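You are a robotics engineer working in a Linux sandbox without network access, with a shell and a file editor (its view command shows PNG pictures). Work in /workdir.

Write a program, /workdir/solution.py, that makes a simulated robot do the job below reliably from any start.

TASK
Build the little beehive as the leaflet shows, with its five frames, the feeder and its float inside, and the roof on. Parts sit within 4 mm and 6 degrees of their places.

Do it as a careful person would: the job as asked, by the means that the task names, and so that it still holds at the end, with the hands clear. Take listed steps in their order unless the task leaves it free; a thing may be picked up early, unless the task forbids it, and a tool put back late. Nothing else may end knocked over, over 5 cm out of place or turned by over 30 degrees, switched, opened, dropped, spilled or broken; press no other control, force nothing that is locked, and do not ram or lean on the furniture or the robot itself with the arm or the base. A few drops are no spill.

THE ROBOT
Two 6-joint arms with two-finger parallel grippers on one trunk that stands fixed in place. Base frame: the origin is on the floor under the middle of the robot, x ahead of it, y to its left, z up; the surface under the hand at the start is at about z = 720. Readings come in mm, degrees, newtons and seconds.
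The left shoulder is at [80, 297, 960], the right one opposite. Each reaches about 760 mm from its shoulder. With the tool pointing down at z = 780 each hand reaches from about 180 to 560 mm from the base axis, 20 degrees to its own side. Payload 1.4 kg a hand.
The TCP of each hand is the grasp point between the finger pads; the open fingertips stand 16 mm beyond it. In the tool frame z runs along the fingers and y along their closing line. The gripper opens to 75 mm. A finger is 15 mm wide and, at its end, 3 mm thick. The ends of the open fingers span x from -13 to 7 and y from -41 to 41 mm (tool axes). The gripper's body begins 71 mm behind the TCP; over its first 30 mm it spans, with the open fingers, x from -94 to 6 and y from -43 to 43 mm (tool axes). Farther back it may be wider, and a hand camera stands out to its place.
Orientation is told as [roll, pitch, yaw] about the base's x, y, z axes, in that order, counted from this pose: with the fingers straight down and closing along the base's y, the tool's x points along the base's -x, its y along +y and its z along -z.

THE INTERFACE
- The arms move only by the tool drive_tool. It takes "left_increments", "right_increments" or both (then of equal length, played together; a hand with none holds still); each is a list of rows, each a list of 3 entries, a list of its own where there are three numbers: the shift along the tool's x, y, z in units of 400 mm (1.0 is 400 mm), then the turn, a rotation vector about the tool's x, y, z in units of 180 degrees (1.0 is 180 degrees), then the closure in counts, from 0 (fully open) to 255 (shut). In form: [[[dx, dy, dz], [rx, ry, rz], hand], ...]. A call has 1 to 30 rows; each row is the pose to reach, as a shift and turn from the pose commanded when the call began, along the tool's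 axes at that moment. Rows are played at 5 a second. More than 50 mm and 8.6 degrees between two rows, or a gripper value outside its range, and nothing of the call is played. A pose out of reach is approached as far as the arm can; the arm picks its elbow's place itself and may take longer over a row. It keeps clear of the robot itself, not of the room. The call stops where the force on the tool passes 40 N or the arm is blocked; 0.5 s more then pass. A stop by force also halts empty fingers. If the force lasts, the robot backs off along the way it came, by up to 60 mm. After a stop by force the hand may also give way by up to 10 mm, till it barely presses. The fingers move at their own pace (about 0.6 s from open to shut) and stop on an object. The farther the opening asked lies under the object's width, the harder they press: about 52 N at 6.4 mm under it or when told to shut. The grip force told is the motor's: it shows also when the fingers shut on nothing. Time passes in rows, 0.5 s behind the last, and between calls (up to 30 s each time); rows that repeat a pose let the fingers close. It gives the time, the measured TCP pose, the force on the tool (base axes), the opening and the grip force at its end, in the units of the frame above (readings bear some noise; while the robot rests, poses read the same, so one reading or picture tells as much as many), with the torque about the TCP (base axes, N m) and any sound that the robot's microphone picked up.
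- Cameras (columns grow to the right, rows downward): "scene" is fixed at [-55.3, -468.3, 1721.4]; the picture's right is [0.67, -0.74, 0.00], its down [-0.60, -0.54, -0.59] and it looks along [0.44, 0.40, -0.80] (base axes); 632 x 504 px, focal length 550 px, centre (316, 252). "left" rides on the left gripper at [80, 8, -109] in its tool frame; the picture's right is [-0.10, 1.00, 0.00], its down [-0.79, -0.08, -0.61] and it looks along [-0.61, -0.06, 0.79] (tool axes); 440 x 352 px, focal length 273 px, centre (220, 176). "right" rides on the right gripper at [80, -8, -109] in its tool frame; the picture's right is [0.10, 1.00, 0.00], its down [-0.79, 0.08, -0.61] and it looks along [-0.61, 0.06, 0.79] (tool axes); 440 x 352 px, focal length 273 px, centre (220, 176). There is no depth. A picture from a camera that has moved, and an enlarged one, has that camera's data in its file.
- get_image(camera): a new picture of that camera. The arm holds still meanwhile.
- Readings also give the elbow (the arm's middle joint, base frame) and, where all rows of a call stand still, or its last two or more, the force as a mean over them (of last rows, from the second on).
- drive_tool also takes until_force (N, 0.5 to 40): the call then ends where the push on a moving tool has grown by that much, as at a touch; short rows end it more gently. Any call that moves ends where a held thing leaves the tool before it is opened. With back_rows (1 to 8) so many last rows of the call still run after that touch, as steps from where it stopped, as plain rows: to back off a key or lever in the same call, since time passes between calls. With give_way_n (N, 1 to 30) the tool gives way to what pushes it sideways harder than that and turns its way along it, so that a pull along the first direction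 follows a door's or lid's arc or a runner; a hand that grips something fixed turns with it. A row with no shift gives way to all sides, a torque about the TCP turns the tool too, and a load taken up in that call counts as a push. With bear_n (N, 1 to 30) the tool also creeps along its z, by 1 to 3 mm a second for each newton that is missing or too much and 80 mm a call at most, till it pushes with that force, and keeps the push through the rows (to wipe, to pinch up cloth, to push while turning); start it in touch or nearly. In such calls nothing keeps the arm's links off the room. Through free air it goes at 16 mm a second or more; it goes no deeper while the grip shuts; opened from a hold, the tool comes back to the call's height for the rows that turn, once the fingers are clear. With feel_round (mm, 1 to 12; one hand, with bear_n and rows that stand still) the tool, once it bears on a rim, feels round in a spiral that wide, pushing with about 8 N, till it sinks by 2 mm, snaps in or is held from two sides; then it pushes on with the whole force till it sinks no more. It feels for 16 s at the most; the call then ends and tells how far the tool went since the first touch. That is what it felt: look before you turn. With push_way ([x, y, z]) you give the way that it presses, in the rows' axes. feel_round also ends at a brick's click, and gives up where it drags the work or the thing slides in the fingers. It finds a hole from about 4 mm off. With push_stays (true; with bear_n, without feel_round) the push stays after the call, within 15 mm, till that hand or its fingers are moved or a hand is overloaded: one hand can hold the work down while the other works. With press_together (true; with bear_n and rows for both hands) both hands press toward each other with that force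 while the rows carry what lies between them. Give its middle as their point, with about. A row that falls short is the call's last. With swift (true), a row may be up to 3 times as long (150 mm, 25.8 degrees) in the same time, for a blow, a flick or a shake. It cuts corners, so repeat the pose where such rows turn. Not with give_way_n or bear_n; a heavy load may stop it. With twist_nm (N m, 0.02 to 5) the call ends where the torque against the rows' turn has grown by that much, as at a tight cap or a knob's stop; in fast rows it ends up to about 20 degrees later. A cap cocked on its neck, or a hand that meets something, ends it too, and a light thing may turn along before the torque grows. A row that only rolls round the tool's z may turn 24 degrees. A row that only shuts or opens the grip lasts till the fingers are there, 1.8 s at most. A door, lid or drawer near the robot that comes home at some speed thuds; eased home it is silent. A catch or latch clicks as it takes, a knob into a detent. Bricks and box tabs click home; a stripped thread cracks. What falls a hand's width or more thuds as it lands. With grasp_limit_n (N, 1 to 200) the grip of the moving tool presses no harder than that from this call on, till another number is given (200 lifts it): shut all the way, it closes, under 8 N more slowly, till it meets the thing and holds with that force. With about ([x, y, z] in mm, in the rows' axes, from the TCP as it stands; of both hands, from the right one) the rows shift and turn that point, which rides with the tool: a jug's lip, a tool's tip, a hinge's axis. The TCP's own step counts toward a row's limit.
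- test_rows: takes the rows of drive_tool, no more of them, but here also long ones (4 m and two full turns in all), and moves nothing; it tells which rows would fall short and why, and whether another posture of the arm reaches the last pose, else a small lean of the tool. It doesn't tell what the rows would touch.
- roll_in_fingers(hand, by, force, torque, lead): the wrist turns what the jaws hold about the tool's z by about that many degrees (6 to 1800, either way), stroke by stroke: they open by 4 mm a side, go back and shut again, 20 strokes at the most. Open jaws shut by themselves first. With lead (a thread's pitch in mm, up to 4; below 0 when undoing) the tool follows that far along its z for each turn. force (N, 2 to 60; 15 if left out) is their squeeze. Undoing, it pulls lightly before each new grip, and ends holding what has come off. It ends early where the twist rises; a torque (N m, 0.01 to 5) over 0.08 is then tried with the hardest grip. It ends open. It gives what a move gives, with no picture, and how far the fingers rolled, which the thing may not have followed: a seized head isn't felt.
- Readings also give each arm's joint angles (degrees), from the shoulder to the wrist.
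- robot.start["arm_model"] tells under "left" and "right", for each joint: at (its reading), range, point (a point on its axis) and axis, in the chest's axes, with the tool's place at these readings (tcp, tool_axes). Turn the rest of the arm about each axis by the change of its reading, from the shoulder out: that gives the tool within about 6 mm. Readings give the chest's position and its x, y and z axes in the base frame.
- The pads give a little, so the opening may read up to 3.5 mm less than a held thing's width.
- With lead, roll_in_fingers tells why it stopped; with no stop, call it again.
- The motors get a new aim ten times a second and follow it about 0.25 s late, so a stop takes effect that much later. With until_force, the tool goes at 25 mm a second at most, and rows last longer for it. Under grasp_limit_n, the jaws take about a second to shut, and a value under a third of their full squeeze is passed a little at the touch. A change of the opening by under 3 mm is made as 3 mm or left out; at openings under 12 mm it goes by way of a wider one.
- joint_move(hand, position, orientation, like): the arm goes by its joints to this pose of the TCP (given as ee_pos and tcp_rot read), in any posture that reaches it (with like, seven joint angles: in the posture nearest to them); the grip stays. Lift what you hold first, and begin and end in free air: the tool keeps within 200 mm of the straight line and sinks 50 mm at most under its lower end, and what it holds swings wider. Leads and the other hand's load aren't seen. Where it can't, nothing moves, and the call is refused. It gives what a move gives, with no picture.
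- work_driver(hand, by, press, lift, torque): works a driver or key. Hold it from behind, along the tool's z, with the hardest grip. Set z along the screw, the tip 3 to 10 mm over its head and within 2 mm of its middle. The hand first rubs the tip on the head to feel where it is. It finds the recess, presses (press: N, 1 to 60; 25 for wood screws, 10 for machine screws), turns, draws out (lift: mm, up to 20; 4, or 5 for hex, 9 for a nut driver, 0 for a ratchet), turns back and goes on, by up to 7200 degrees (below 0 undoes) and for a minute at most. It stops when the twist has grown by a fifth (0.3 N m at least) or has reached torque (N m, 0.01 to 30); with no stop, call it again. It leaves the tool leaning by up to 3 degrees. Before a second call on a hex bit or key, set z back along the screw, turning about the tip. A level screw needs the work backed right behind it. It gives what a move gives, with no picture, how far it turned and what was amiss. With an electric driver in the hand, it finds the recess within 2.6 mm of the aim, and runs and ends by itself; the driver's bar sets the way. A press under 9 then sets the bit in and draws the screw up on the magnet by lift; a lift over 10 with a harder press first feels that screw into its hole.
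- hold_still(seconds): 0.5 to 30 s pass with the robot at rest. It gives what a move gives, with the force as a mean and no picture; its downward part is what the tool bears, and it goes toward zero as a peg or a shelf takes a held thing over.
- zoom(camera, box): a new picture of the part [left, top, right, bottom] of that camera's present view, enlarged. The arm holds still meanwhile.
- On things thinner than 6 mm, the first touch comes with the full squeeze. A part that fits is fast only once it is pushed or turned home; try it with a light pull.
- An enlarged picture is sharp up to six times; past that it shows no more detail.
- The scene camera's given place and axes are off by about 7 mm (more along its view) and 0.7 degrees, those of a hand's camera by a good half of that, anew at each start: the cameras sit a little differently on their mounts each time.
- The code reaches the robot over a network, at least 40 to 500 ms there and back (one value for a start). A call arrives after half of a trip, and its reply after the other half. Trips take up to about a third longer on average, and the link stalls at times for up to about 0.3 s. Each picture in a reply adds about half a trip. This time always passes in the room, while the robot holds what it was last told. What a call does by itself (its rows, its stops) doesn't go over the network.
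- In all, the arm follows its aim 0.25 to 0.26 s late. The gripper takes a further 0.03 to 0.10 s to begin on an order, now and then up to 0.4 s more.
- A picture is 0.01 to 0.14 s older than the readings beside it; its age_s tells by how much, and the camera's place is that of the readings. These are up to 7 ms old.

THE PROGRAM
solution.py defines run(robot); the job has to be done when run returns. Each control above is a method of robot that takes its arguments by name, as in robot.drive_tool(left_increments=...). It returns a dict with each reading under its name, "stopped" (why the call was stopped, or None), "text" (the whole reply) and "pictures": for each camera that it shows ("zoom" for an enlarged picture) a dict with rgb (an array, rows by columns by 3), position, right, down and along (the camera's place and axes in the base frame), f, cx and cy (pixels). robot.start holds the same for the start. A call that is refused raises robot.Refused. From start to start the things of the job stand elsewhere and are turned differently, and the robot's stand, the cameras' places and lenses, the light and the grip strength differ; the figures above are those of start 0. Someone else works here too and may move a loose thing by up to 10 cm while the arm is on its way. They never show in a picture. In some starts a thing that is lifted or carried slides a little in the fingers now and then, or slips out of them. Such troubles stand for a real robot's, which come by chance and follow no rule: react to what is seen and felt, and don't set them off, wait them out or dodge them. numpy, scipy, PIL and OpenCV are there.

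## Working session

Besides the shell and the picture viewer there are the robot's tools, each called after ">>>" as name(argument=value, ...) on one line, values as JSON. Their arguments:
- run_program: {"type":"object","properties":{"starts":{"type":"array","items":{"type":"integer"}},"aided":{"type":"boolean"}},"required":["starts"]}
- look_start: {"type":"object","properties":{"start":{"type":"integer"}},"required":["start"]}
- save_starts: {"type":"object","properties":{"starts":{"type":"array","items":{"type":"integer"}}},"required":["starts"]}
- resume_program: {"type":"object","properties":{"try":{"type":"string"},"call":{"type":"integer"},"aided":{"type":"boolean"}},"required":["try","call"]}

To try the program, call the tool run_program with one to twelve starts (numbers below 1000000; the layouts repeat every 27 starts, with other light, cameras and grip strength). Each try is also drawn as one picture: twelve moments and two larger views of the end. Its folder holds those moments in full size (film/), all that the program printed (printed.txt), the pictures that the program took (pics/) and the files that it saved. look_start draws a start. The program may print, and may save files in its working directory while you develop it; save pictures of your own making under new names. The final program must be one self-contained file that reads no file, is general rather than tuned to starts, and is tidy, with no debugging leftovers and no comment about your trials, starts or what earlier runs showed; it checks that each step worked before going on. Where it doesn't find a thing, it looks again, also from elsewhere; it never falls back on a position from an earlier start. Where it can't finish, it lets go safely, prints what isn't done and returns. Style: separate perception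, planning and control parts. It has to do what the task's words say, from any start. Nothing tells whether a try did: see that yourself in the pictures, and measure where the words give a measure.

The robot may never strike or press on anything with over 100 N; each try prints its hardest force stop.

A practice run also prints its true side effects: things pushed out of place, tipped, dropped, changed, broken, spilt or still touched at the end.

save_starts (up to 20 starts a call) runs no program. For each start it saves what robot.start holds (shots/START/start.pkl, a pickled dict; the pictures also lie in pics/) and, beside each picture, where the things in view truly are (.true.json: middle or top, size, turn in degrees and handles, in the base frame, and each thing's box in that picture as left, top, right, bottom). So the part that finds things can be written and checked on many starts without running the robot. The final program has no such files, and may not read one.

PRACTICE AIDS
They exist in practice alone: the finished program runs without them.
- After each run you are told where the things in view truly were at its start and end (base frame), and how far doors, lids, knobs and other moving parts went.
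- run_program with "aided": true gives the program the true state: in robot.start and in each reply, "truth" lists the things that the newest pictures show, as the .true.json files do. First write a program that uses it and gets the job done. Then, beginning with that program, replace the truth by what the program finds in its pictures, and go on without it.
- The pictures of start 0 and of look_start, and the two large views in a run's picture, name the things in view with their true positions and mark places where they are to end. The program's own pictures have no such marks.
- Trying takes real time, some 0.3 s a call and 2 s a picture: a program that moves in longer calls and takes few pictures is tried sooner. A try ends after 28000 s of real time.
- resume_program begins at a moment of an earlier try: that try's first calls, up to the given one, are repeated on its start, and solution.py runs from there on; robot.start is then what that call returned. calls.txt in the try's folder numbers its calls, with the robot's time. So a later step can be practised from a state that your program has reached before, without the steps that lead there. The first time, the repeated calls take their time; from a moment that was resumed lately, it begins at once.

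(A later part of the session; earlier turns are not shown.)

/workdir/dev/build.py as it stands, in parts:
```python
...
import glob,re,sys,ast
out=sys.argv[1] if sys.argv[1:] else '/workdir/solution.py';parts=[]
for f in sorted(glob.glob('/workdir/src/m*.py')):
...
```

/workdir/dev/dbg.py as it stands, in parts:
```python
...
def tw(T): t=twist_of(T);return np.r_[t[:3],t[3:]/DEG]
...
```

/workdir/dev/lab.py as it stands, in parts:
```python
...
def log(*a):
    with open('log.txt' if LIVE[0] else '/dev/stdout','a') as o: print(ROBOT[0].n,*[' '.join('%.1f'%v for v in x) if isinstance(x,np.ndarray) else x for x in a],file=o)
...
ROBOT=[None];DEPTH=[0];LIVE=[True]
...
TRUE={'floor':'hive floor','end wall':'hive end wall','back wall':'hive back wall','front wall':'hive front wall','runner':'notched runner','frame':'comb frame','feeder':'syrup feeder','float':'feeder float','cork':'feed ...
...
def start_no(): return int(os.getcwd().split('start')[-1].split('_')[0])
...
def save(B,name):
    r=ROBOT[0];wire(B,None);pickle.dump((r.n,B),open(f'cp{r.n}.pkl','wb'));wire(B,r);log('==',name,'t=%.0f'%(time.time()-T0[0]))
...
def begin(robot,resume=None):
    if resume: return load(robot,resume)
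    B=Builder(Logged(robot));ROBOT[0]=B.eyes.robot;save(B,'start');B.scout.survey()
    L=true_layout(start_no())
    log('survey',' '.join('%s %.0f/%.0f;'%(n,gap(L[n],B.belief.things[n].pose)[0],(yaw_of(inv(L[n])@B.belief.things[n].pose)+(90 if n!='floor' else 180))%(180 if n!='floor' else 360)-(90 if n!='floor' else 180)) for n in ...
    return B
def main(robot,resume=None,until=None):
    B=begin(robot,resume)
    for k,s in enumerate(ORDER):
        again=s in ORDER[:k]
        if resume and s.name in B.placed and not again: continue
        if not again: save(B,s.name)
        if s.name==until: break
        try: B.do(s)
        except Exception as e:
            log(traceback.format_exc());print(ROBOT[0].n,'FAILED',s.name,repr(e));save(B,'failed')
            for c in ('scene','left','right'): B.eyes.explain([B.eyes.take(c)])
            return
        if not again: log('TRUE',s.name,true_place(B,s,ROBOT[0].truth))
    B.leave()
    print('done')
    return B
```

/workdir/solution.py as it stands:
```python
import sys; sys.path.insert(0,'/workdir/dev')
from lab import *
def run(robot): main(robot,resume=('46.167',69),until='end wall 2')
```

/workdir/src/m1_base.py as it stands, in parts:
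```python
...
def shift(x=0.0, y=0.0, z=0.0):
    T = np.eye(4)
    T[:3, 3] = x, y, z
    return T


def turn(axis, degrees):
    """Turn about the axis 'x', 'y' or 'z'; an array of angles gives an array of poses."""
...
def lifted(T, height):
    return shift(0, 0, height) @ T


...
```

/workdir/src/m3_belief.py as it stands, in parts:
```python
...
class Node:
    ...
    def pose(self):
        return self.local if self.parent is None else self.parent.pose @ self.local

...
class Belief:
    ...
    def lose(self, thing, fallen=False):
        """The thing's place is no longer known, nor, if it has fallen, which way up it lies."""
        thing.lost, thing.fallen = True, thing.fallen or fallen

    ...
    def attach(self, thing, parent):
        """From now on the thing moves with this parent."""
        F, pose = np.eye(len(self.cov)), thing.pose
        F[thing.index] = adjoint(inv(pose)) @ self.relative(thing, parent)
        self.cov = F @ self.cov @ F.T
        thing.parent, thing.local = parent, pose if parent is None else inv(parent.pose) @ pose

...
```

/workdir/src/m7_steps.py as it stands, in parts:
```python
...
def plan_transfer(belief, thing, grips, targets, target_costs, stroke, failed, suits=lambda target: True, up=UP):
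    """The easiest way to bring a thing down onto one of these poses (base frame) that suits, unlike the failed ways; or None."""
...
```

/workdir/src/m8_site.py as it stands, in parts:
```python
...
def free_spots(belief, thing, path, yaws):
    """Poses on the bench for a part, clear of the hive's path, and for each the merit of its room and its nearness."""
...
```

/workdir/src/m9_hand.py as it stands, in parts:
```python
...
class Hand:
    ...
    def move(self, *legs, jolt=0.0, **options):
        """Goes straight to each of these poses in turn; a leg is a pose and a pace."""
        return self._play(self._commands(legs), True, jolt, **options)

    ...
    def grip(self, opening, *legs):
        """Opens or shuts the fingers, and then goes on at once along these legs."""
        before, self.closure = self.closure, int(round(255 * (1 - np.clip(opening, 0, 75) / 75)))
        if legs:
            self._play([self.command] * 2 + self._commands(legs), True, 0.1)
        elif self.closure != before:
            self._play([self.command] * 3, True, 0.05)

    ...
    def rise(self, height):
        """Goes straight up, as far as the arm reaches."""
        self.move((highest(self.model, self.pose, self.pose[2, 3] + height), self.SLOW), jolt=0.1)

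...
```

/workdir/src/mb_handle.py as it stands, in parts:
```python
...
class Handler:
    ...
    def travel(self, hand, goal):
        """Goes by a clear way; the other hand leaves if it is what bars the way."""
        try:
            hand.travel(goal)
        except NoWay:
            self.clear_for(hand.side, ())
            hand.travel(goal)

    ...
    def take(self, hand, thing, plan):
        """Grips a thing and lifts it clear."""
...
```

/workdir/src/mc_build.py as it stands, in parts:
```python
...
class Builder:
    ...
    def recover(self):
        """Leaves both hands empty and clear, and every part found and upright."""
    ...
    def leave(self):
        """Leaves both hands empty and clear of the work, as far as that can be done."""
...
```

```bash
cd /workdir; python3 - <<'E'
import sys;sys.path.insert(0,'/workdir/dev')
s=open('dev/lab.py').read()
s=s.replace("def main(robot,resume=None,until=None):\n    B=begin(robot,resume)\n","def main(robot,resume=None,until=None,first=None):\n    B=begin(robot,resume)\n    if first: first(B)\n")
open('dev/lab.py','w').write(s)
open('solution.py','w').write('''import sys; sys.path.insert(0,'/workdir/dev')
from lab import *
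def first(B):
    B.belief.lose(B.things['cork'],fallen=True);B.failed=[];B.recover()
def run(robot): main(robot,resume=('46.167',707),first=first)
''')
E
cat src/m8_site.py | sed -n 150,232p; sed -n 150,218p src/m2_shapes.py
```

```text
            path.insert(0, forerunner[path[0]])
        return self.poses[path], aside


def plan_slide(belief, path):
    """The hand, the part that it grips, its grips and the grasp (hive axes) that go farthest along the path, and how far."""
    floor = belief.things["floor"]
    family = belief.family(floor)
    posts = [shift(x * END_WALL_X, y * LONG_WALL_Y, POST_TOP - 26) for x in (-1, 1) for y in (-1, 1)]
    handles = [(floor, Grips(21.6, 44, posts, yaws=range(0, 360, 90), leans=(-10, 0, 10, 20, 30)))]
    handles += [(thing, Grips(10, 22, [shift(0, 0, 99)], (0, -30, 30))) for thing in family if "wall" in thing.name]
    handles += [(thing, STEP[thing.name].grips) for thing in family if thing.name == "crown board"]
    options = []
    for (thing, grips), (side, arm) in itertools.product(handles, belief.arms.items()):
        grasps = inv(floor.pose) @ thing.pose @ grips.held
        slack = np.minimum.accumulate(slack_over(arm, path[:, None] @ grasps, HOVER))
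        for grasp, cost, left in zip(grasps, grips.costs, slack.T):
            reach = int((left > 4).sum())
            if reach > 1:
                cost += 12 * (thing.name in ("back wall", "front wall", "crown board"))  # these would shift in their seats
                options.append((3 * reach + ease(left[reach - 1]) - cost, side, thing, grips, grasp, reach))
    for _, side, thing, grips, grasp, reach in sorted(options, key=lambda option: -option[0]):
        if Space(belief, side, grips.opening).alone().room(floor.pose @ grasp, 3) > 1.5:
            space = Space(belief, side, grips.opening, ignore=family).alone()
            if all(space.room(T @ grasp, 12) > 10 for T in path[1:reach]):
                return side, thing, grips, grasp, reach
    return None


def free_spots(belief, thing, path, yaws):
    """Poses on the bench for a part, clear of the hive's path, and for each the merit of its room and its nearness."""
    near, far = bench_limits(belief)
    x, y, yaw = (g.ravel() for g in np.meshgrid(np.arange(near + 40, far, 25), np.arange(-800, 801, 25), yaws))
    poses = on_table(x, y, yaw + yaw_of(thing.pose))
    outline = SKIN[thing.shape][::7, :2] @ poses[:, :2, :2].transpose(0, 2, 1) + poses[:, None, :2, 3]
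    others = [other for other in bystanders(belief, thing) if other.name != "floor"]
    room = np.min([ground_distance(outline, other).min(1) for other in others] + [room_to_ends(belief, outline)], axis=0)
    off_path = np.linalg.norm(poses[:, None, :2, 3] - path[:, :2, 3], axis=2) - np.linalg.norm(OUTLINE, axis=1).max() - thing.shape.bounds[1, 0]
    free = (room > 20) & (off_path.min(1) > 15) & (outline[..., 0].min(1) > near + 20) & (outline[..., 0].max(1) < far + 60)
    way = np.linalg.norm(poses[:, :2, 3] - thing.pose[:2, 3], axis=1)
    merit = (np.minimum(room, 120) + np.minimum(off_path[:, -1], 110) + np.minimum(far - x, 140)) / 150 + np.minimum(x, 290) / 100
    return poses[free], (merit - way / 700 - 0.3 * (way < 40))[free]


def spots_aside(belief, step, path):
    """Free poses on the bench for a step's part, the best first, their costs, and whether one arm reaches both spot and place."""
    grips, (poses, roomy) = step.grips, free_spots(belief, belief.things[step.name], path, np.arange(0, 180, 45))
    merit, handy = np.zeros(len(poses)), np.zeros(len(poses), bool)
    for arm in belief.arms.values():
        placing = np.where(step.fitting, slack_at(arm, (path[-1] @ step.entry @ step.spins)[:, None], grips.held, step.stroke), 0).max(0)
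        picking = slack_over(arm, poses[:, None] @ grips.held, HOVER)
        merit = np.maximum(merit, ease(np.minimum(picking, np.maximum(placing, 3))).max(1) / 12 + 0.5 * (picking > 8).mean(1))
        handy |= (np.minimum(picking, placing) > 6).any(1)
    costs = -25 * (roomy + merit + 0.6 * handy)
    best = np.argsort(costs)[:600]
    return poses[best], costs[best], handy[best]


def plan_turn(belief, thing, failed):
    """A transfer that gives a toppled part a quarter turn toward upright, or else lays it where that can be done; or None.

    With it come the shape that the part then has, that shape's pose in the part's present axes, and its pose on the bench.
    """
    (shape, T), grips, lying = TOPPLED[thing.shape], TURNING_GRIPS[thing.shape], thing.local
    spots, merits = free_spots(belief, thing, belief.things["floor"].pose[None], np.arange(0, 360, 30))
    halfway = np.unique(grips.held[np.abs(grips.held[:, 0, 2] + 0.7) < 0.05], axis=0)
    taking, setting = (np.max([slack_at(arm, poses[:, None], halfway, HOVER, up).max(1) for arm in belief.arms.values()], axis=0)
                       for poses, up in ((spots, UP), (spots @ inv(T), T[:3, 2])))
    best = np.argsort(-merits - ease(setting) / 12)[:1200]

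    def turn_from(local):
        thing.local = local
        plan = plan_transfer(belief, thing, grips, spots[best] @ inv(T), -8 * merits[best], HOVER, failed, up=T[:3, 2])
        thing.local = lying
        return plan

    plan = turn_from(lying)
    if plan is not None:
        return plan, shape, T, spots[best[plan.target]]
    handy = np.argsort(-merits - ease(taking) / 8)[:600]
    suits = functools.cache(lambda k: turn_from(spots[handy[k]]) is not None)
    plan = plan_transfer(belief, thing, grips, spots[handy], -8 * merits[handy] - ease(taking[handy]), HOVER, failed, suits)
    return plan and (plan, thing.shape, np.eye(4), spots[handy[plan.target]])
    return Shape(boxes, None if shape.lines is None else moved(T, shape.lines)), T


def add_rests():
    """The other ways in which a small part may lie after a fall; for each, the shape that a quarter turn leads to, and its pose."""
    for name, before, yaw in (("cork on its side", "cork", 0), ("cork upside down", "cork on its side", 0),
                              ("entrance block on end", "entrance block", 0), ("entrance block upside down", "entrance block on end", 0),
                              ("entrance block on its side", "entrance block on end", 90)):
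        SHAPES[name], T = toppled(SHAPES[before], yaw)
        yield SHAPES[name], (SHAPES[before], T)


TOPPLED = dict(add_rests())

# How far a part strays in its seat (standard deviations: mm along, and degrees about, its axes).
PLAY = {
    "end wall": ((1.2, 0.3, 0.1), (0.25, 0.1, 0.2)), "back wall": ((1.2, 0.3, 0.1), (0.25, 0.1, 0.2)),
    "front wall": ((1.2, 0.3, 0.1), (0.25, 0.1, 0.2)), "entrance block": ((0.5, 0.9, 0.1), (0.5, 0.1, 0.8)),
    "runner": ((0.4, 0.3, 0.15), (1.0, 0.1, 0.1)), "frame": ((1.4, 0.6, 0.2), (0.4, 0.1, 0.5)),
    "feeder": ((1.4, 0.6, 0.2), (0.4, 0.1, 0.5)), "float": ((2.5, 1.2, 1), (0.5, 0.5, 1)),
    "crown board": ((1, 1, 0.2), (0.1, 0.1, 0.5)), "cork": ((0.7, 0.7, 0.5), (0.5, 0.5, 0.5)), "roof": ((2, 2, 0.5), (0.2, 0.2, 1)),
}

# What stands in each rack: name, kind and the place of its slot.
RACKS = {
    "wall rack": [("back wall", "back wall", 0), ("front wall", "front wall", 53.1),
                  ("end wall 1", "end wall", 90.3), ("end wall 2", "end wall", 127.4)],
    "runner rack": [("runner 1", "runner", 0), ("runner 2", "runner", 33)],
    "frame rack": [(f"frame {k + 1}", "frame", -40.05 * k) for k in range(5)] + [("feeder", "feeder", -200.25)],
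}
RACK_SEAT = 8.0
# Counted from the runner rack: the bench's front edge, its ends, and the space that is left to the leaflet and the props.
BENCH_FRONT, BENCH_ENDS = -250.0, (-925.0, 565.0)
BACKDROP = Shape([((125 + 0.45 * z, 600), (-560, 60), (z, z + 50), "table") for z in range(0, 300, 50)]
                 + [((230, 600), (-900, -560), (0, 300), "table")], [])
SMALL = ("entrance block", "float", "cork")
LOOSE = ("floor", "roof", "crown board") + SMALL
KIND = {name: kind for slots in RACKS.values() for name, kind, _ in slots} | {name: name for name in LOOSE}


def finger_thickness(height):
    return 3.2 + 0.21 * height if height < 28 else min(30.0, 9.1 + 0.5 * (height - 28))


def finger_shape(sign):
    """A finger in tool axes, counted from its pad: a stack of boxes, with its straight edges as lines."""
    heights = (0, 2, 4, 7, 10, 14, 18, 23, 28, 35, 43, 52, 61, 75, 87)
    boxes = [((-6.5 - 0.95 * (a + b) / 2 if b <= 61 else -94, 6.5), (0, sign * finger_thickness((a + b) / 2)),
              (16 - b, 16 - a), "robot") for a, b in zip(heights, heights[1:])]
    return Shape(boxes, [])


FINGERS = {sign: finger_shape(sign) for sign in (-1, 1)}
PALM = Shape([((-94, 9), (-44, 44), (-105, -62), "robot"), ((-80, -8), (-36, 36), (-200, -105), "robot"),
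              ((-150, -80), (-36, 36), (-200, -130), "robot"), ((-14, 72), (-10, 10), (-136, -116), "robot"),
              ((68, 102), (-24, 24), (-138, -103), "robot")], [])
LINKS = {1: Shape([((-40, 40), (-45, 45), (-45, UPPER_ARM + 40), "robot")], []),
         2: Shape([((-100, 35), (-45, 45), (-40, 60), "robot"), ((-92, -28), (-36, 36), (60, FOREARM + 35), "robot")], []),
         3: Shape([((-45, 45), (-45, 45), (-35, WRIST + 35), "robot")], [])}
PLATFORM_FRONT = 163.0
PLATFORM_BOX = [((-80, PLATFORM_FRONT), (-428, 428), (796, 859), "paint")]
PLATFORM = Shape(PLATFORM_BOX, [])
PLATFORM_EDGE = Shape(PLATFORM_BOX, [((PLATFORM_FRONT, -400, 858.9), (PLATFORM_FRONT, 400, 858.9))])
POSTS = Shape([((-72, -18), (-27, 27), (860, 1500), "robot")] + mirrored([((10, 110), (250, 350), (860, 1000), "robot")], "y"), [])
TRUNK = [(PLATFORM, np.eye(4)), (POSTS, np.eye(4))]


def hand_shapes(tool, opening):
    return [(PALM, tool)] + [(FINGERS[sign], tool @ shift(0, sign * opening / 2, 0)) for sign in (-1, 1)]
```

>>> resume_program(try="046_start167", call=707, aided=true)

```text
start 167: the program crashed; ended at 1117 s after 21 calls; force stops 0; side effects: none; picture: runs/048_start167/film.png
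truly, at the start (base frame, mm): hive floor middle [293.0, 14.0, 785.0], turned -86.0 degrees; hive end wall middle [375.0, 380.0, 785.0], turned -90.0 degrees; hive end wall middle [375.0, 343.0, 785.0], turned -90.0 degrees; hive front wall middle [375.0, 299.0, 785.0], turned 0.0 degrees; hive back wall middle [375.0, 246.0, 785.0], turned 0.0 degrees; notched runner middle [375.0, 203.0, 743.0], turned 0.0 degrees; notched runner middle [375.0, 170.0, 743.0], turned 0.0 degrees; comb frame middle [405.0, -172.0, 774.0], turned -90.0 degrees; comb frame middle [405.0, -212.0, 774.0], turned -90.0 degrees; comb frame middle [405.0, -252.0, 774.0], turned -90.0 degrees; comb frame middle [405.0, -292.0, 774.0], turned -90.0 degrees; comb frame middle [405.0, -332.0, 774.0], turned -90.0 degrees; syrup feeder middle [405.0, -372.0, 774.0], turned -90.0 degrees; entrance block middle [193.0, 360.0, 735.0], turned -31.0 degrees; crown board middle [442.0, 559.0, 734.0], turned -117.0 degrees; feed hole cork middle [489.0, -77.0, 732.0], turned -171.0 degrees
truly, at the end (base frame, mm): hive floor middle [319.0, 12.0, 785.0], turned -165.0 degrees; hive end wall middle [375.0, 380.0, 785.0], turned -90.0 degrees; hive end wall middle [219.0, -31.0, 868.0], turned -165.0 degrees; hive front wall middle [375.0, 299.0, 785.0], turned 0.0 degrees; hive back wall middle [375.0, 246.0, 785.0], turned 0.0 degrees; notched runner middle [375.0, 203.0, 743.0], turned 0.0 degrees; notched runner middle [375.0, 170.0, 743.0], turned 0.0 degrees; comb frame middle [391.0, 14.0, 781.0], turned 15.0 degrees; comb frame middle [405.0, -212.0, 774.0], turned -90.0 degrees; comb frame middle [405.0, -252.0, 774.0], turned -90.0 degrees; comb frame middle [312.0, -18.0, 781.0],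 turned 15.0 degrees; comb frame middle [283.0, -25.0, 781.0], turned 15.0 degrees; syrup feeder middle [257.0, -32.0, 781.0], turned 15.0 degrees; entrance block middle [193.0, 360.0, 735.0], turned -31.0 degrees; crown board middle [442.0, 559.0, 734.0], turned -117.0 degrees; feed hole cork middle [499.0, -107.0, 735.0], turned 160.0 degrees
Traceback (most recent call last):
  File "solution.py", line 5, in run
    def run(robot): main(robot,resume=('46.167',707),first=first)
                    ~~~~^^^^^^^^^^^^^^^^^^^^^^^^^^^^^^^^^^^^^^^^^
  File "/workdir/dev/lab.py", line 104, in main
    if first: first(B)
              ~~~~~^^^
  File "solution.py", line 4, in first
    B.belief.lose(B.things['cork'],fallen=True);B.failed=[];B.recover()
                                                            ~~~~~~~~~^^
  File "/workdir/src/mc_build.py", line 327, in recover
    self.stand_up(self.things[name])
    ~~~~~~~~~~~~~^^^^^^^^^^^^^^^^^^^
  File "/workdir/src/mc_build.py", line 276, in stand_up
    raise NoWay(f"no way to stand the {thing.name} up")
m9_hand.NoWay: no way to stand the cork up
```

```bash
cd /workdir/dev; cat ../runs/048_start167/log.txt | head -60; OMP_NUM_THREADS=1 python3 tl.py 48 cork 700 760 base | fold -w 200 | head
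```

```text
710 rest cork 17.0 17.0 24.0 0.30 0.72/5 564.6 -464.2 720.0 0.0 0.0 0.1
710 rest cork 17.0 17.0 24.0 0.30 0.72/5 564.6 -464.2 720.0 0.0 0.0 0.1
710 rest cork 12.0 17.0 34.0 0.44 0.83/6 680.2 -510.5 720.0 0.0 -0.0 33.7
710 rest cork 12.0 17.0 34.0 0.44 0.83/6 680.2 -510.5 720.0 0.0 -0.0 33.7
710 rest cork 12.0 17.0 34.0 0.44 0.83/6 680.2 -510.5 720.0 0.0 -0.0 33.7
710 rest cork 12.0 17.0 34.0 0.37 0.55/7 562.9 -455.4 720.0 0.0 -0.0 67.9
711 !!  ["left hand out of reach, approached as far as the arm can: row 9 (row 9: the arm would meet the robot's body; short by 10.0 mm and 3.0 degrees)"]
721 rest cork 12.0 17.0 34.0 0.41 0.79/5 691.8 -509.3 720.0 0.0 -0.0 40.6
721 rest cork 12.0 17.0 34.0 0.41 0.79/5 691.8 -509.3 720.0 0.0 -0.0 40.6
721 rest cork 12.0 17.0 34.0 0.41 0.79/5 691.8 -509.3 720.0 0.0 -0.0 40.6
721 rest cork 12.0 17.0 34.0 0.41 0.76/8 691.6 -510.8 720.0 -0.0 0.0 34.1
725 rest cork 17.0 17.0 24.0 0.61 0.69/19 492.5 -104.6 720.0 0.0 -0.0 -0.0
725 rest cork 17.0 17.0 24.0 0.30 0.33/23 486.4 -264.2 720.0 0.0 -0.0 -0.2
725 rest cork 17.0 17.0 24.0 0.30 0.33/23 486.4 -264.2 720.0 0.0 -0.0 -0.2
725 rest cork 12.0 17.0 34.0 0.79 0.69/11 491.4 -106.3 720.0 0.0 -0.0 76.9
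725 rest cork 12.0 17.0 34.0 0.79 0.71/11 492.1 -105.6 720.0 0.0 -0.0 80.7
725 rest cork 12.0 17.0 34.0 0.72 0.76/14 489.8 -103.7 720.0 0.0 0.0 -30.0
725 rest cork 12.0 17.0 34.0 0.48 0.57/11 491.9 -213.7 720.0 0.0 -0.0 86.9
725 rest cork 17.0 17.0 24.0 0.71 0.77/17 497.0 -102.1 720.0 0.0 -0.0 45.8
725 rest cork 17.0 17.0 24.0 0.71 0.69/17 498.6 -103.1 720.0 0.0 -0.0 137.0
725 rest cork 17.0 17.0 24.0 0.71 0.76/18 498.7 -102.4 720.0 -0.0 -0.0 -133.0
725 rest cork 17.0 17.0 24.0 0.39 0.34/24 488.0 -264.1 720.0 -0.0 -0.0 55.8
728 rest cork 17.0 17.0 24.0 0.40 0.39/61 491.2 -105.7 720.0 -0.0 0.0 2.6
728 rest cork 17.0 17.0 24.0 0.40 0.39/61 491.2 -105.7 720.0 -0.0 0.0 2.6
728 rest cork 17.0 17.0 24.0 0.40 0.39/61 491.2 -105.7 720.0 -0.0 0.0 2.6
728 rest cork 17.0 17.0 24.0 0.40 0.39/61 491.2 -105.7 720.0 -0.0 0.0 2.6
728 rest cork 12.0 17.0 34.0 0.59 0.41/65 493.6 -106.1 720.0 0.0 -0.0 81.0
728 rest cork 12.0 17.0 34.0 0.59 0.41/65 493.6 -106.1 720.0 0.0 -0.0 81.0
728 rest cork 12.0 17.0 34.0 0.59 0.41/65 493.6 -106.1 720.0 0.0 -0.0 81.0
728 rest cork 12.0 17.0 34.0 0.58 0.61/47 492.2 -108.1 720.0 0.0 -0.0 85.0
728 rest cork 17.0 17.0 24.0 0.54 0.51/65 499.8 -103.3 720.0 -0.0 0.0 25.7
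728 rest cork 17.0 17.0 24.0 0.54 0.55/62 500.0 -103.3 720.0 0.0 0.0 113.4
728 rest cork 17.0 17.0 24.0 0.54 0.54/64 500.1 -103.1 720.0 -0.0 -0.0 -152.9
728 rest cork 17.0 17.0 24.0 0.54 0.51/65 499.8 -103.3 720.0 -0.0 0.0 25.7
48 710:(499 -107 735 y-20 t59)
```

View /workdir/runs/048_start167/film.png

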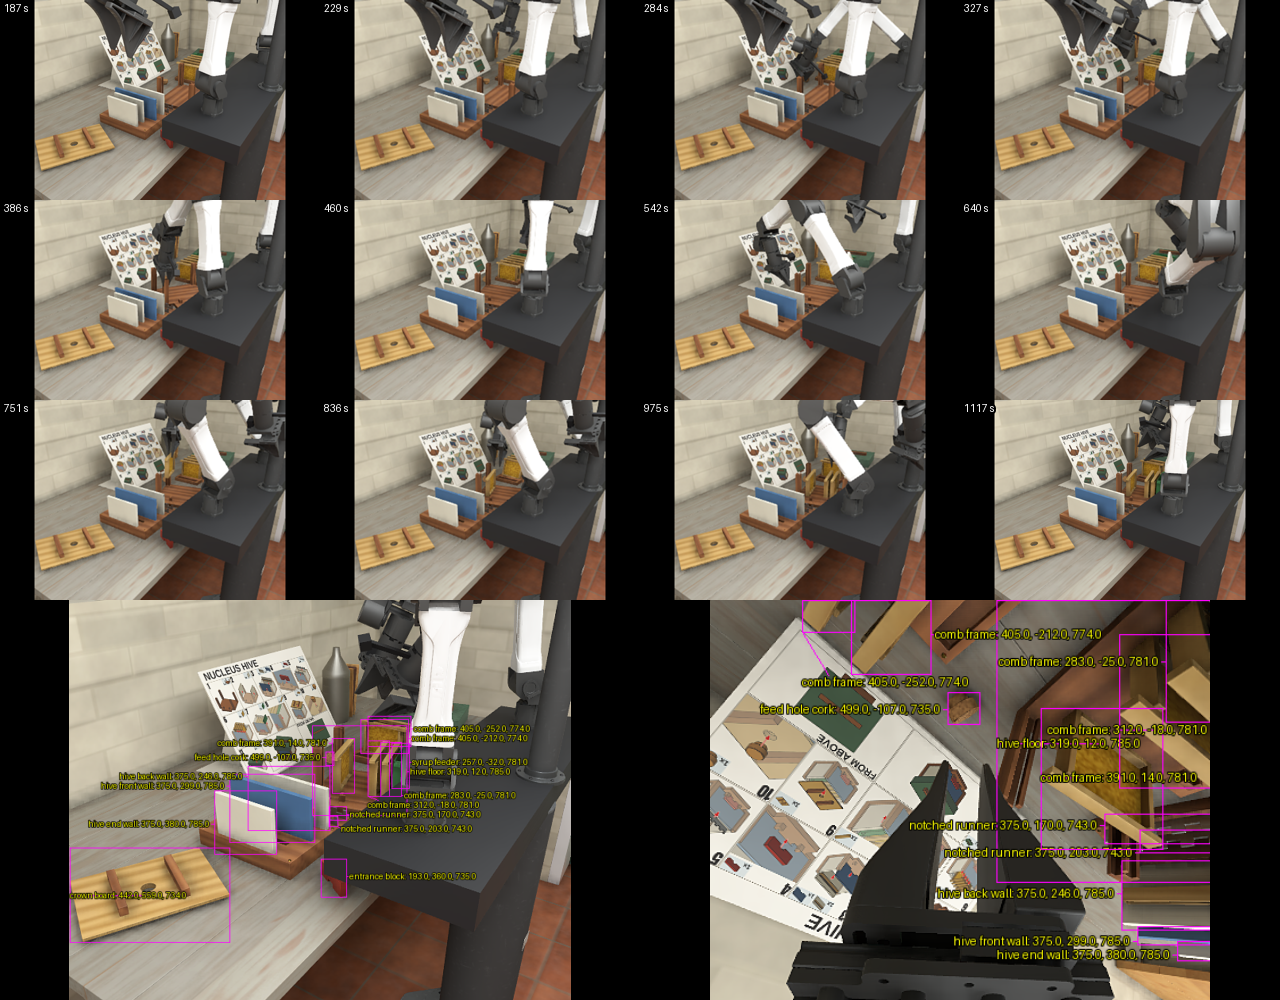

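```bash
cd /workdir; cat src/m7_steps.py
```

```text
from m6_plan import *

# ======================================================================================
# Planning 2: the leaflet's steps, and which hand takes a part how
# ======================================================================================


class Grips:
    """Ways to hold a thing, as tool poses in its axes, each with a cost in degrees of slack.

    With a skew the open hand comes in rolled and turned by that much, and the thing yields as the fingers shut.
    With slant the hand comes and leaves along its fingers, else from straight above.
    A spot marks the middle of the fingertips; with shallow, their lowest corner.
    """

    def __init__(self, width, opening, spots, offsets=(0,), yaws=(0, 180), leans=(-20, -10, 0, 8, 16, 24, 32, 40),
                 rolls=(0,), turns=(0,), slant=False, shallow=False):
        self.width, self.opening, self.shut, self.slant = width, opening, width - 1.4, slant
        self.held, self.open, self.costs = [], [], []
        for spot, offset, yaw, lean, roll, twist in itertools.product(spots, offsets, yaws, leans, rolls, turns):
            place = spot @ shift(offset, 0, shallow * 6.5 * abs(np.sin(lean * DEG))) @ turn("z", yaw)
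            tool = turn("y", -lean) @ DOWN @ shift(0, 0, -16)
            self.held.append(place @ tool)
            self.open.append(place @ turn("z", twist) @ turn("x", roll) @ tool)
            self.costs.append(0.06 * abs(offset) + 0.05 * abs(lean) + 0.4 * abs(roll) + 0.2 * abs(twist))
        self.held, self.open, self.costs = np.array(self.held), np.array(self.open), np.array(self.costs)

    def back(self, tool, distance):
        return tool @ shift(0, 0, -distance) if self.slant else lifted(tool, distance)


class Step:
    """A part, its place in the hive's axes, and its way in.

    The part comes down from stroke above its entry, where it is let go. Rims are the heights above the entry
    at which it meets a narrow opening, each with how exactly it must stand there; guides are the parts that make up
    that opening, and leeway (along the hive's x and y) is how much of their offset the part can make up for.
    A part that ends farther from its place than within is set in again.
    """

    def __init__(self, name, grips, place, stroke, rims, guides=(), leeway=(0, 0), entry=None, spins=(0, 180), within=3.3):
        self.name, self.grips, self.place, self.stroke, self.rims = name, grips, place, stroke, rims
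        self.guides, self.leeway = guides, np.array(leeway)
        self.entry, self.spins, self.within = place if entry is None else entry, turn("z", spins), within

    def fitting(self):
        """For each spin and grip: whether the hand has room in the hive as built so far."""
        built = [(SHAPES["floor"], np.eye(4))] + [(SHAPES[KIND[step.name]], step.place) for step in STEPS[:STEPS.index(self)]]
        hand = hand_points(self.grips.shut)
        return np.array([[clearance(moved(self.entry @ spin @ tool, hand), built, 2) > -0.8 for tool in self.grips.held] for spin in self.spins])


def leaflet():
    across, back = turn("z", 90), turn("z", 180)
    end_wall = Grips(10, 28, [shift(0, 0, 95)], (0, -20, 20))
    long_wall = Grips(10, 28, [shift(0, 0, 96)], (0, -25, 25, -50, 50))
    steps = [Step(f"end wall {k + 1}", end_wall, shift(x, 0, FLOOR_TOP) @ across, 125, [(WALL_HEIGHT, 1)])
             for k, x in enumerate((END_WALL_X, -END_WALL_X))]
    steps += [Step("back wall", long_wall, shift(0, LONG_WALL_Y, FLOOR_TOP), 125, [(WALL_HEIGHT, 1)], spins=[0], within=2.0),
              Step("front wall", long_wall, shift(0, -LONG_WALL_Y, FLOOR_TOP) @ back, 125, [(WALL_HEIGHT, 1)], spins=[0], within=2.0)]
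    # There is no room for a finger between block and wall, so the block goes in leaning and rights itself.
    steps += [Step("entrance block", Grips(12, 32, [shift(0, 0, 21)], (0, -15, 15), leans=range(-32, 33, 8)), shift(0, -88.4, FLOOR_TOP),
                   25, [(6, 0.6)], entry=shift(0, -87.2, 26.8) @ turn("x", 26))]
    # A finger has hardly room between runner and wall, so the runner is let go just above its seat.
    runner, drop = Grips(3.8, 20, [shift(0, 0, 24)], (0, -30, 30), leans=(-16, -8, 0, 8, 16, 24, 32)), 2.5
    for k, (wall, y) in enumerate((("back wall", LONG_WALL_Y - SLOT_Y), ("front wall", SLOT_Y - LONG_WALL_Y))):
        place = shift(0, y, FLOOR_TOP + SLOT_BOTTOM)
        steps += [Step(f"runner {k + 1}", runner, place, 45, [(LEDGE_TOP - SLOT_BOTTOM - drop, 1)], [wall], (0.3, 0), lifted(place, drop))]
    hung = FLOOR_TOP + SLOT_BOTTOM + NOTCH_BOTTOM - LUG_BOTTOM
    hanging = {"stroke": 114, "rims": [(FLOOR_TOP + LEDGE_TOP - hung, 2), (10, 1)], "guides": ["runner 1", "runner 2"], "leeway": (0.3, 0)}
    frame = Grips(14, 26, [shift(0, 0, 83)], (0, -15, 15))
    steps += [Step(f"frame {k + 1}", frame, shift(30 * k - 75, 0, hung) @ across, **hanging) for k in range(5)]
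    steps += [Step("feeder", Grips(22, 34, [shift(0, 0, 80)], (0, -15, 15)), shift(75, 0, hung) @ across, **hanging)]
    # The fingers don't fit into the feeder, so the float is let go with its foot just inside the mouth.
    stick = Grips(12, 32, [shift(0, 0, 6.5)], (0, -20, 20), leans=range(-32, 33, 8), shallow=True)
    steps += [Step("float", stick, shift(75, 0, hung + 4.6) @ across, 28, [], ["feeder"], (0.5, 2), shift(75, 0, hung + 90.6) @ across)]
    battens = [shift(x, 0, 16) @ across for x in (-50, 50)]
    steps += [Step("crown board", Grips(13.6, 34, battens, (0, -20, 20, -40, 40)), shift(0, 0, POST_TOP - 5), 20, [(5, 1)], within=2.2),
              Step("cork", Grips(34, 50, [shift(0, 0, 15.5)], yaws=range(0, 360, 30), leans=range(-24, 33, 8)), shift(0, 0, POST_TOP - 4.2),
                   40, [(10, 1)], ["crown board"], spins=range(0, 360, 90)),
              Step("roof", Grips(18, 38, [shift(0, 0, 54)]), shift(0, 0, 112.5), 52, [(23, 1.5)], ["crown board"])]
    return steps


STEPS = leaflet()
STEP = {step.name: step for step in STEPS}
# What hangs in the hive is checked again before the crown board covers it, and so is the board before the roof does.
ORDER = STEPS[:-3] + STEPS[7:-1] + [STEP["crown board"], STEP["roof"]]
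HOVER, LEAST_SLACK = 40.0, 2.0
SWAY = 45.0  # the hand needs room this far along a leaning part's axis, at the same height, to push the part upright

# Where the shut fingertips stand beside a runner's teeth, and the gap that they leave to them.
BESIDE_RUNNER, RUNNER_GAP = Grips(0, 0, [shift(0, y, 24) for y in (-10, 10)], (0, -30, 30), leans=range(-16, 33, 8)), 4.0

# Grips that need only bring a part to a better spot on the bench.
ROUGH_GRIPS = {
    "entrance block": Grips(12, 38, [shift(0, 0, 16)], (0, -28, 28), leans=range(-30, 31, 15),
                            rolls=(0, -12, 12, -24, 24), turns=(0, -25, 25), slant=True),
    "float": Grips(12, 34, [shift(0, 0, 6.5)], (0, -20, 20, -38, 38), leans=range(-30, 31, 15),
                   rolls=(0, -10, 10, -18, 18), turns=(0, -25, 25), slant=True),
    "cork": Grips(34, 48, [shift(0, 0, 14)], yaws=range(0, 360, 15), leans=range(-32, 41, 8), rolls=(0, -10, 10), slant=True),
    "crown board": Grips(13.6, 30, [shift(x, 0, z) @ turn("z", 90) for x in (-50, 50) for z in (17, 21)], (0, -45, 45), leans=(0, 20, 35),
                         rolls=(0, -13, 13, -26, 26), turns=(0, -15, 15)),
    "roof": Grips(18, 38, [shift(0, 0, z) for z in (55, 59)], leans=(0, 20, 35), rolls=(0, -10, 10, -20, 20), turns=(0, -15, 15)),
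}


def turning_grips(width, x, z, roll, yaws=(0, 180), turns=(0, -25, 25)):
    """Grips near the edge of a toppled part that stays on top; the hand leans one way to take it, the other way to set it down."""
    return Grips(width, width + 22, [shift(x, 0, z)], yaws=yaws, leans=range(-55, 56, 5), rolls=(0, -roll, roll), turns=turns,
                 slant=True, shallow=True)


TURNING_GRIPS = {
    SHAPES["cork on its side"]: turning_grips(34, 3.5, 11, 12),
    SHAPES["cork upside down"]: turning_grips(24, 0, 15, 8, range(0, 360, 30), [0]),
    SHAPES["entrance block on end"]: turning_grips(12, 2, 58, 12),
    SHAPES["entrance block upside down"]: turning_grips(12, 22, 13, 20),
    SHAPES["entrance block on its side"]: turning_grips(30, 24, 4.5, 6),
}


def slack_over(arm, tools, rise):
    """The slack that an arm has both at these tool poses and so far above them."""
    return np.minimum(arm.slack(tools), arm.slack(lifted(tools, rise)))


def slack_at(arm, entries, grasps, stroke, up=UP):
    """The slack that an arm has both at a part's entry and at the start of its stroke, which runs along this axis of the part."""
    return np.minimum(arm.slack(entries @ grasps), arm.slack(entries @ shift(*stroke * up) @ grasps))


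def ease(slack):
    """How easy a move is; slack beyond a dozen degrees adds little."""
    return np.minimum(slack, 12 + 0.2 * (slack - 12))


def grasps_at_hand(belief, thing, grips, gone=()):
    """For each hand that reaches the thing as it lies: which of the grips it can take, their slack and their cost."""
    for side, arm in belief.arms.items():
        tools = thing.pose @ grips.open
        slack = np.minimum(arm.slack(tools), arm.slack(grips.back(tools, HOVER)))
        cramped = thing.parent is not None and arm.slack(lifted(tools, thing.shape.bounds[1, 2] + 15)) < LEAST_SLACK
        space = Space(belief, side, grips.opening, ignore=gone).alone()
        ranked = [k for k in np.argsort(grips.costs - ease(slack)) if slack[k] > LEAST_SLACK]
        clear = (k for k in ranked if all(space.room(grips.back(tools[k], distance), 3) > 1.2 for distance in (0, HOVER, HOVER / 2)))
        free = list(itertools.islice(clear, 200))
        if free:
            yield side, np.array(free), slack[free], (grips.costs + 2.0 * cramped)[free]


class Transfer:
    """A hand, its grip of a part, how it steps aside in lifting, which target it goes to, and the tool's way there."""

    def __init__(self, side, grips, grip, sidestep, target, way):
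        self.side, self.grips, self.grip, self.sidestep, self.target, self.way = side, grips, grip, sidestep, target, way
        self.open, self.held = grips.open[grip], grips.held[grip]


def sidestep_for(belief, thing):
    """The least shift that takes a part, raised a little, out from under the platform."""
    skin = moved(lifted(thing.pose, 10), SKIN[thing.shape])
    others = [(other.shape, other.pose) for other in belief.known() if other is not thing]
    for far, bearing in itertools.product((0, 20, 40, 60, 85), (0, 45, -45, 90, -90)):
        offset = far * np.array([np.cos(bearing * DEG), np.sin(bearing * DEG), 0])
        if clearance(skin + offset + [0, 0, 90], TRUNK, 12) > 10 and (not far or clearance(skin + offset, others, 8) > 6):
            return shift(*offset)
    return np.eye(4)


def way_off(tool):
    """How the opened fingers are drawn off a part."""
    back = tool @ shift(0, 0, -10)
    return back, lifted(back, HOVER - 10)


def has_room(belief, side, thing, grips, goal, sway):
    """Whether the hand fits where it lets a part go, if only just in the hive, and can leave."""
    tight = Space(belief, side, grips.shut, ignore=belief.family(thing)).alone()
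    wide = Space(belief, side, grips.opening, ignore=belief.family(thing) + belief.family(belief.things["floor"])).alone()
    return all(tight.room(tool, 3) > -1.3 and all(wide.room(T, 6) > 4 for T in (lifted(tool, 5), *way_off(tool)))
               for tool in [goal] + [shift(*sway) @ goal] * bool(np.abs(sway).max() > 5))


def plan_transfer(belief, thing, grips, targets, target_costs, stroke, failed, suits=lambda target: True, up=UP):
    """The easiest way to bring a thing down onto one of these poses (base frame) that suits, unlike the failed ways; or None."""
    options = []
    for side, free, slack, costs in grasps_at_hand(belief, thing, grips):
        for plan in failed:
            costs = costs + [6.0 * (plan.side == side and gap(plan.open, grips.open[grip])[1] < 13) for grip in free]
        both = np.minimum(slack, slack_at(belief.arms[side], targets[:, None], grips.held[free], stroke, up))
        merit = np.where(both > LEAST_SLACK, ease(both) - costs - target_costs[:, None], -np.inf)
        options += [(merit[target, k], side, free[k], target) for target in range(len(targets))
                    for k in np.argsort(-merit[target])[:max(3, 200 // len(targets))] if merit[target, k] > -np.inf]
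    sidestep = sidestep_for(belief, thing)
    for _, side, grip, target in sorted(options, key=lambda option: -option[0])[:500]:
        start, goal = thing.pose @ grips.open[grip], targets[target] @ grips.held[grip]
        raised, hover = sidestep @ grips.back(start, HOVER), targets[target] @ shift(*stroke * up) @ grips.held[grip]
        sway = SWAY * targets[target, :2, :3] @ up
        if belief.arms[side].slack(raised) > 0 and has_room(belief, side, thing, grips, goal, sway) and suits(target):
            way = Space(belief, side, grips.width, thing, grips.held[grip]).alone().route(raised, hover)
            if way is not None:
                return Transfer(side, grips, grip, sidestep, target, [start, raised] + way + [goal])
    return None
```

```bash
cd /workdir; sed -n 1,150p src/m2_shapes.py
```

```text
from m1_base import *

# ======================================================================================
# Shapes of the kit and of the robot: unions of boxes. A part's origin is the middle of its
# foot, x runs along it, z is up. The hive's front is its -y side.
# ======================================================================================

# Colour of a top and of a side face as (red - green, blue - green, brightness), all logarithmic
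# and counted from the table's colour, and the spread of the first two.
MATERIALS = {
    "table": ((0, 0, 0), (0, 0, -0.5), 0.045),
    "white": ((-0.04, 0.03, 0.33), (0, -0.02, -0.22), 0.05),
    "blue": ((-0.35, 0.34, -0.19), (-0.28, 0.30, -0.67), 0.08),
    "wood": ((0.31, -0.23, -0.35), (0.34, -0.28, -0.72), 0.06),
    "pine": ((0.15, -0.35, 0.07), (0.19, -0.39, -0.54), 0.065),
    "cork": ((0.21, -0.31, 0.0), (0.24, -0.35, -0.55), 0.065),
    "comb": ((0.33, -0.84, -1.0), (0.33, -0.84, -1.3), 0.16),
    "green": ((-0.52, -0.30, -0.26), (-0.49, -0.38, -1.04), 0.11),
    "felt": ((-0.26, -0.11, -0.41), (-0.25, -0.11, -0.56), 0.055),
    "red": ((0.74, -0.05, -0.25), (0.75, -0.09, -0.65), 0.11),
    "steel": ((-0.05, 0.08, 0.1), (0.10, -0.07, -0.7), 0.13),
    "paint": ((-0.05, 0.11, -0.6), (-0.05, 0.11, -1.1), 0.07),
    "robot": ((-0.05, 0.09, -0.8), (-0.05, 0.09, -1.1), 0.07),
}
MATERIAL = {name: k for k, name in enumerate(MATERIALS)}
COLOUR = np.array([m[:2] for m in MATERIALS.values()], np.float32)
COLOUR_SPREAD = np.array([m[2] for m in MATERIALS.values()], np.float32)
SAMPLE_STEP = 1.5


class Shape:
    """Boxes, and samples of the edges that a camera can see on them."""

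    def __init__(self, boxes, lines=None):
        self.lines, corners = lines, np.array([b[:3] for b in boxes], float)
        self.low, self.high = corners.min(2), corners.max(2)
        self.material = np.array([MATERIAL[b[3]] for b in boxes])
        self.bounds = np.array([self.low.min(0), self.high.max(0)])
        self.middle = self.bounds.mean(0)
        self.corners = np.array(list(itertools.product(*self.bounds.T)))
        runs = list(self._box_edges()) if lines is None else [self._line(*line) for line in lines]
        runs = [run for run in runs if len(run[0])]
        self.points = np.concatenate([run[0] for run in runs] + [np.zeros((0, 3))])
        self.along = np.concatenate([np.tile(run[1], (len(run[0]), 1)) for run in runs] + [np.zeros((0, 3))])
        self.edge = np.repeat(np.arange(len(runs)), [len(run[0]) for run in runs]).astype(int)

    @staticmethod
    def _line(a, b):
        a, b = np.array(a, float), np.array(b, float)
        length = np.linalg.norm(b - a)
        count = max(1, round(length / SAMPLE_STEP))
        return a + np.outer((np.arange(count) + 0.5) / count, b - a), (b - a) / length

    def _box_edges(self):
        """The stretches of the boxes' edges where the surface of the union bends."""
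        for low, high in zip(self.low, self.high):
            for axis, su, sv in itertools.product(range(3), (-1, 1), (-1, 1)):
                u, v = np.eye(3)[(axis + 1) % 3] * su, np.eye(3)[(axis + 2) % 3] * sv
                start = np.where(u + v > 0, high, low)
                points, along = self._line(start, np.where(np.arange(3) == axis, high, start))
                beside, other, across = (self.distance(points + 0.05 * d) <= 0 for d in (u - v, v - u, u + v))
                convex, concave = ~(beside | other | across), across & (beside != other)
                rounding = 0.15 * (u + v) * convex[:, None]
                yield (points - rounding)[convex | concave], along

    def distance(self, points):
        """Distance of points from the shape, below zero inside."""
        out = np.maximum(self.low - points[:, None], points[:, None] - self.high)
        return (np.linalg.norm(np.maximum(out, 0), axis=2) + np.minimum(out.max(2), 0)).min(1)


def block(half_x, half_y, z, material):
    return [((-half_x, half_x), (-half_y, half_y), z, material)]


def mirrored(boxes, axes):
    for axis in axes:
        k = "xy".index(axis)
        boxes = boxes + [b[:k] + ((-b[k][0], -b[k][1]),) + b[k + 1:] for b in boxes]
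    return boxes


def ring(radius, z, sides=24):
    rim = moved_ring(radius, z, sides)
    return list(zip(rim, np.roll(rim, 1, axis=0)))


def moved_ring(radius, z, sides):
    return turn("z", np.arange(sides) * 360 / sides)[:, :3] @ [radius, 0, z, 1]


def disc(radius, z, material):
    return [b for a in np.arange(9, 90, 12) * DEG for b in block(radius * np.cos(a), radius * np.sin(a), z, material)]


FLOOR_TOP, POST_TOP, WALL_HEIGHT = 14.7, 129.7, 115.0
END_WALL_X, LONG_WALL_Y, SLOT_Y = 106.3, 76.3, 12.05
LEDGE_TOP, SLOT_BOTTOM, NOTCH_BOTTOM, LUG_BOTTOM = 87.9, 78.2, 20.0, 85.5


def floor_boxes():
    z = (FLOOR_TOP, POST_TOP)
    post = [((101.3, 117), (71.3, 87), z, "wood"), ((95.4, 101.3), (81.7, 87), z, "wood"),
            ((111.7, 117), (65.4, 71.3), z, "wood"), ((95.4, 100.7), (65.4, 70.7), z, "wood")]
    holder = [((40.6, 47.9), (-101, -83.5), (FLOOR_TOP, 30.3), "wood"),
              ((34.3, 40.6), (-101, -95.9), (FLOOR_TOP, 30.3), "wood")]
    landing = [((-70, 70), (-125.2, -87), (0, FLOOR_TOP), "wood")]
    return block(117, 87, (0, FLOOR_TOP), "wood") + landing + mirrored(post, "xy") + mirrored(holder, "x")


def long_wall_boxes(material):
    z = (67.9, LEDGE_TOP)
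    ledge = [((-92.5, 92.5), (-9.9, -5), z, "pine"), ((-92.5, 92.5), (-18, -14.2), z, "pine"),
             ((-90.7, 90.7), (-14.2, -9.9), (z[0], SLOT_BOTTOM), "pine")]
    return block(99, 5, (0, WALL_HEIGHT), material) + ledge + mirrored([((90.7, 92.5), (-14.2, -9.9), z, "pine")], "x")


def runner_boxes():
    teeth = [((max(-90, x - 7.2), min(90, x + 7.2)), (-1.9, 1.9), (NOTCH_BOTTOM, 30), "steel") for x in range(-90, 91, 30)]
    return block(90, 1.9, (0, NOTCH_BOTTOM), "steel") + teeth


SHAPES = {
    "floor": Shape(floor_boxes()),
    "end wall": Shape(block(69, 5, (0, WALL_HEIGHT), "white")),
    "back wall": Shape(long_wall_boxes("white")),
    "front wall": Shape(long_wall_boxes("blue")),
    "entrance block": Shape(block(40, 6, (8.6, 30), "red") + mirrored([((10.2, 40), (-6, 6), (0, 8.6), "red")], "x")),
    "runner": Shape(runner_boxes()),
    "frame": Shape(block(69, 7, (LUG_BOTTOM, 93), "pine") + block(49, 1.5, (6, LUG_BOTTOM), "comb") + block(49, 7, (-0.5, 6), "pine")
                   + mirrored([((49, 55), (-10, 10), (-0.5, 84.6), "pine")], "x")),
    "feeder": Shape(block(52, 8, (0, 4), "green") + mirrored([((-54.3, 54.3), (8, 11), (0, 92.8), "green")], "y")
                    + mirrored([((52, 54.3), (-8, 8), (0, 92.8), "green"), ((54.3, 69), (-7, 7), (LUG_BOTTOM, 92.8), "green")], "x")),
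    "float": Shape(block(48, 6, (0, 12), "pine")),
    "crown board": Shape(block(116, 86, (5.2, 11.2), "pine") + mirrored([((43.2, 56.8), (-60, 60), (11.2, 28), "wood")], "x")),
    "cork": Shape(disc(17, (11, 24), "cork") + disc(12, (0, 11), "cork"), ring(16.8, 23.9) + ring(16.8, 11.3) + ring(11.5, 0.4)),
    "roof": Shape(block(127, 97, (0, 48.5), "felt") + block(90, 9, (48.5, 68), "wood")),
    "wall rack": Shape([((-113, 113), (-13.7, 141.3), (0, 35.5), "wood")]),
    "runner rack": Shape([((-104, 104), (-10.5, 44), (0, 17.5), "wood")]),
    "frame rack": Shape([((-69, 69), (-220.4, 18.7), (0, 17.3), "wood")]),
}


def toppled(shape, yaw=0):
    """The shape once it is turned by this yaw and tipped over, top toward +x, and its former axes in its new ones."""
    corners = moved(turn("y", 90) @ turn("z", yaw), shape.corners)
    T = shift(*-corners.mean(0)[:2], -corners[:, 2].min()) @ turn("y", 90) @ turn("z", yaw)
    materials = np.array(list(MATERIALS))[shape.material]
    boxes = [(*zip(a, b), material) for a, b, material in zip(moved(T, shape.low), moved(T, shape.high), materials)]
    return Shape(boxes, None if shape.lines is None else moved(T, shape.lines)), T
```

```bash
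cd /workdir; cat > dev/topple.py <<'E'
"drops a small part tipped over, to practise standing it up"
from lab import *
def topple(B,name,tip,height):
    thing,grips=B.things[name],ROUGH_GRIPS[name]
    spots,merits=free_spots(B.belief,thing,B.floor.pose[None],np.arange(0,360,45))
    best=np.argsort(-merits)[:500]
    targets=lifted(spots[best],height)@tip@shift(*-thing.shape.middle)
    plan=plan_transfer(B.belief,thing,grips,targets,-5*merits[best],HOVER,[],up=tip[2,:3])
    log('NOTE topple',name,plan and plan.side)
    if plan is None: return
    B.failed=[];B.take(thing,plan);hand=B.hands[plan.side]
    B.handler.travel(hand,lifted(targets[plan.target],HOVER)@inv(thing.local))
    hand.move((targets[plan.target]@inv(thing.local),hand.SLOW))
    hand.load=None;B.belief.attach(thing,None);hand.grip(75);hand.rise(60)
    B.belief.lose(thing,fallen=True);B.failed=[]
    save(B,'toppled '+name)
    for k in range(3):
        try:
            B.recover();break
        except Trouble as e: log('NOTE trouble',repr(e))
    log('NOTE after',name,thing.shape.bounds[1].round(),tw(thing.local),[(u['centre'],u['yaw'],u['tilt']) for u in ROBOT[0].truth if u['name']==TRUE.get(name,name)][-1:])
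def trial(robot):
    B=begin(robot);k=start_no()
    topple(B,'cork',turn('y',(70,85,60)[k%3]),(24,24,45)[k%3])
    topple(B,'entrance block',(turn('x',55),turn('y',75),turn('x',50))[k%3],(22,46,50)[k%3])
    B.leave();print('done')
E
cat > solution.py <<'E'
import sys; sys.path.insert(0,'/workdir/dev')
from topple import *
def run(robot): trial(robot)
E
```

```text
(no output)
```

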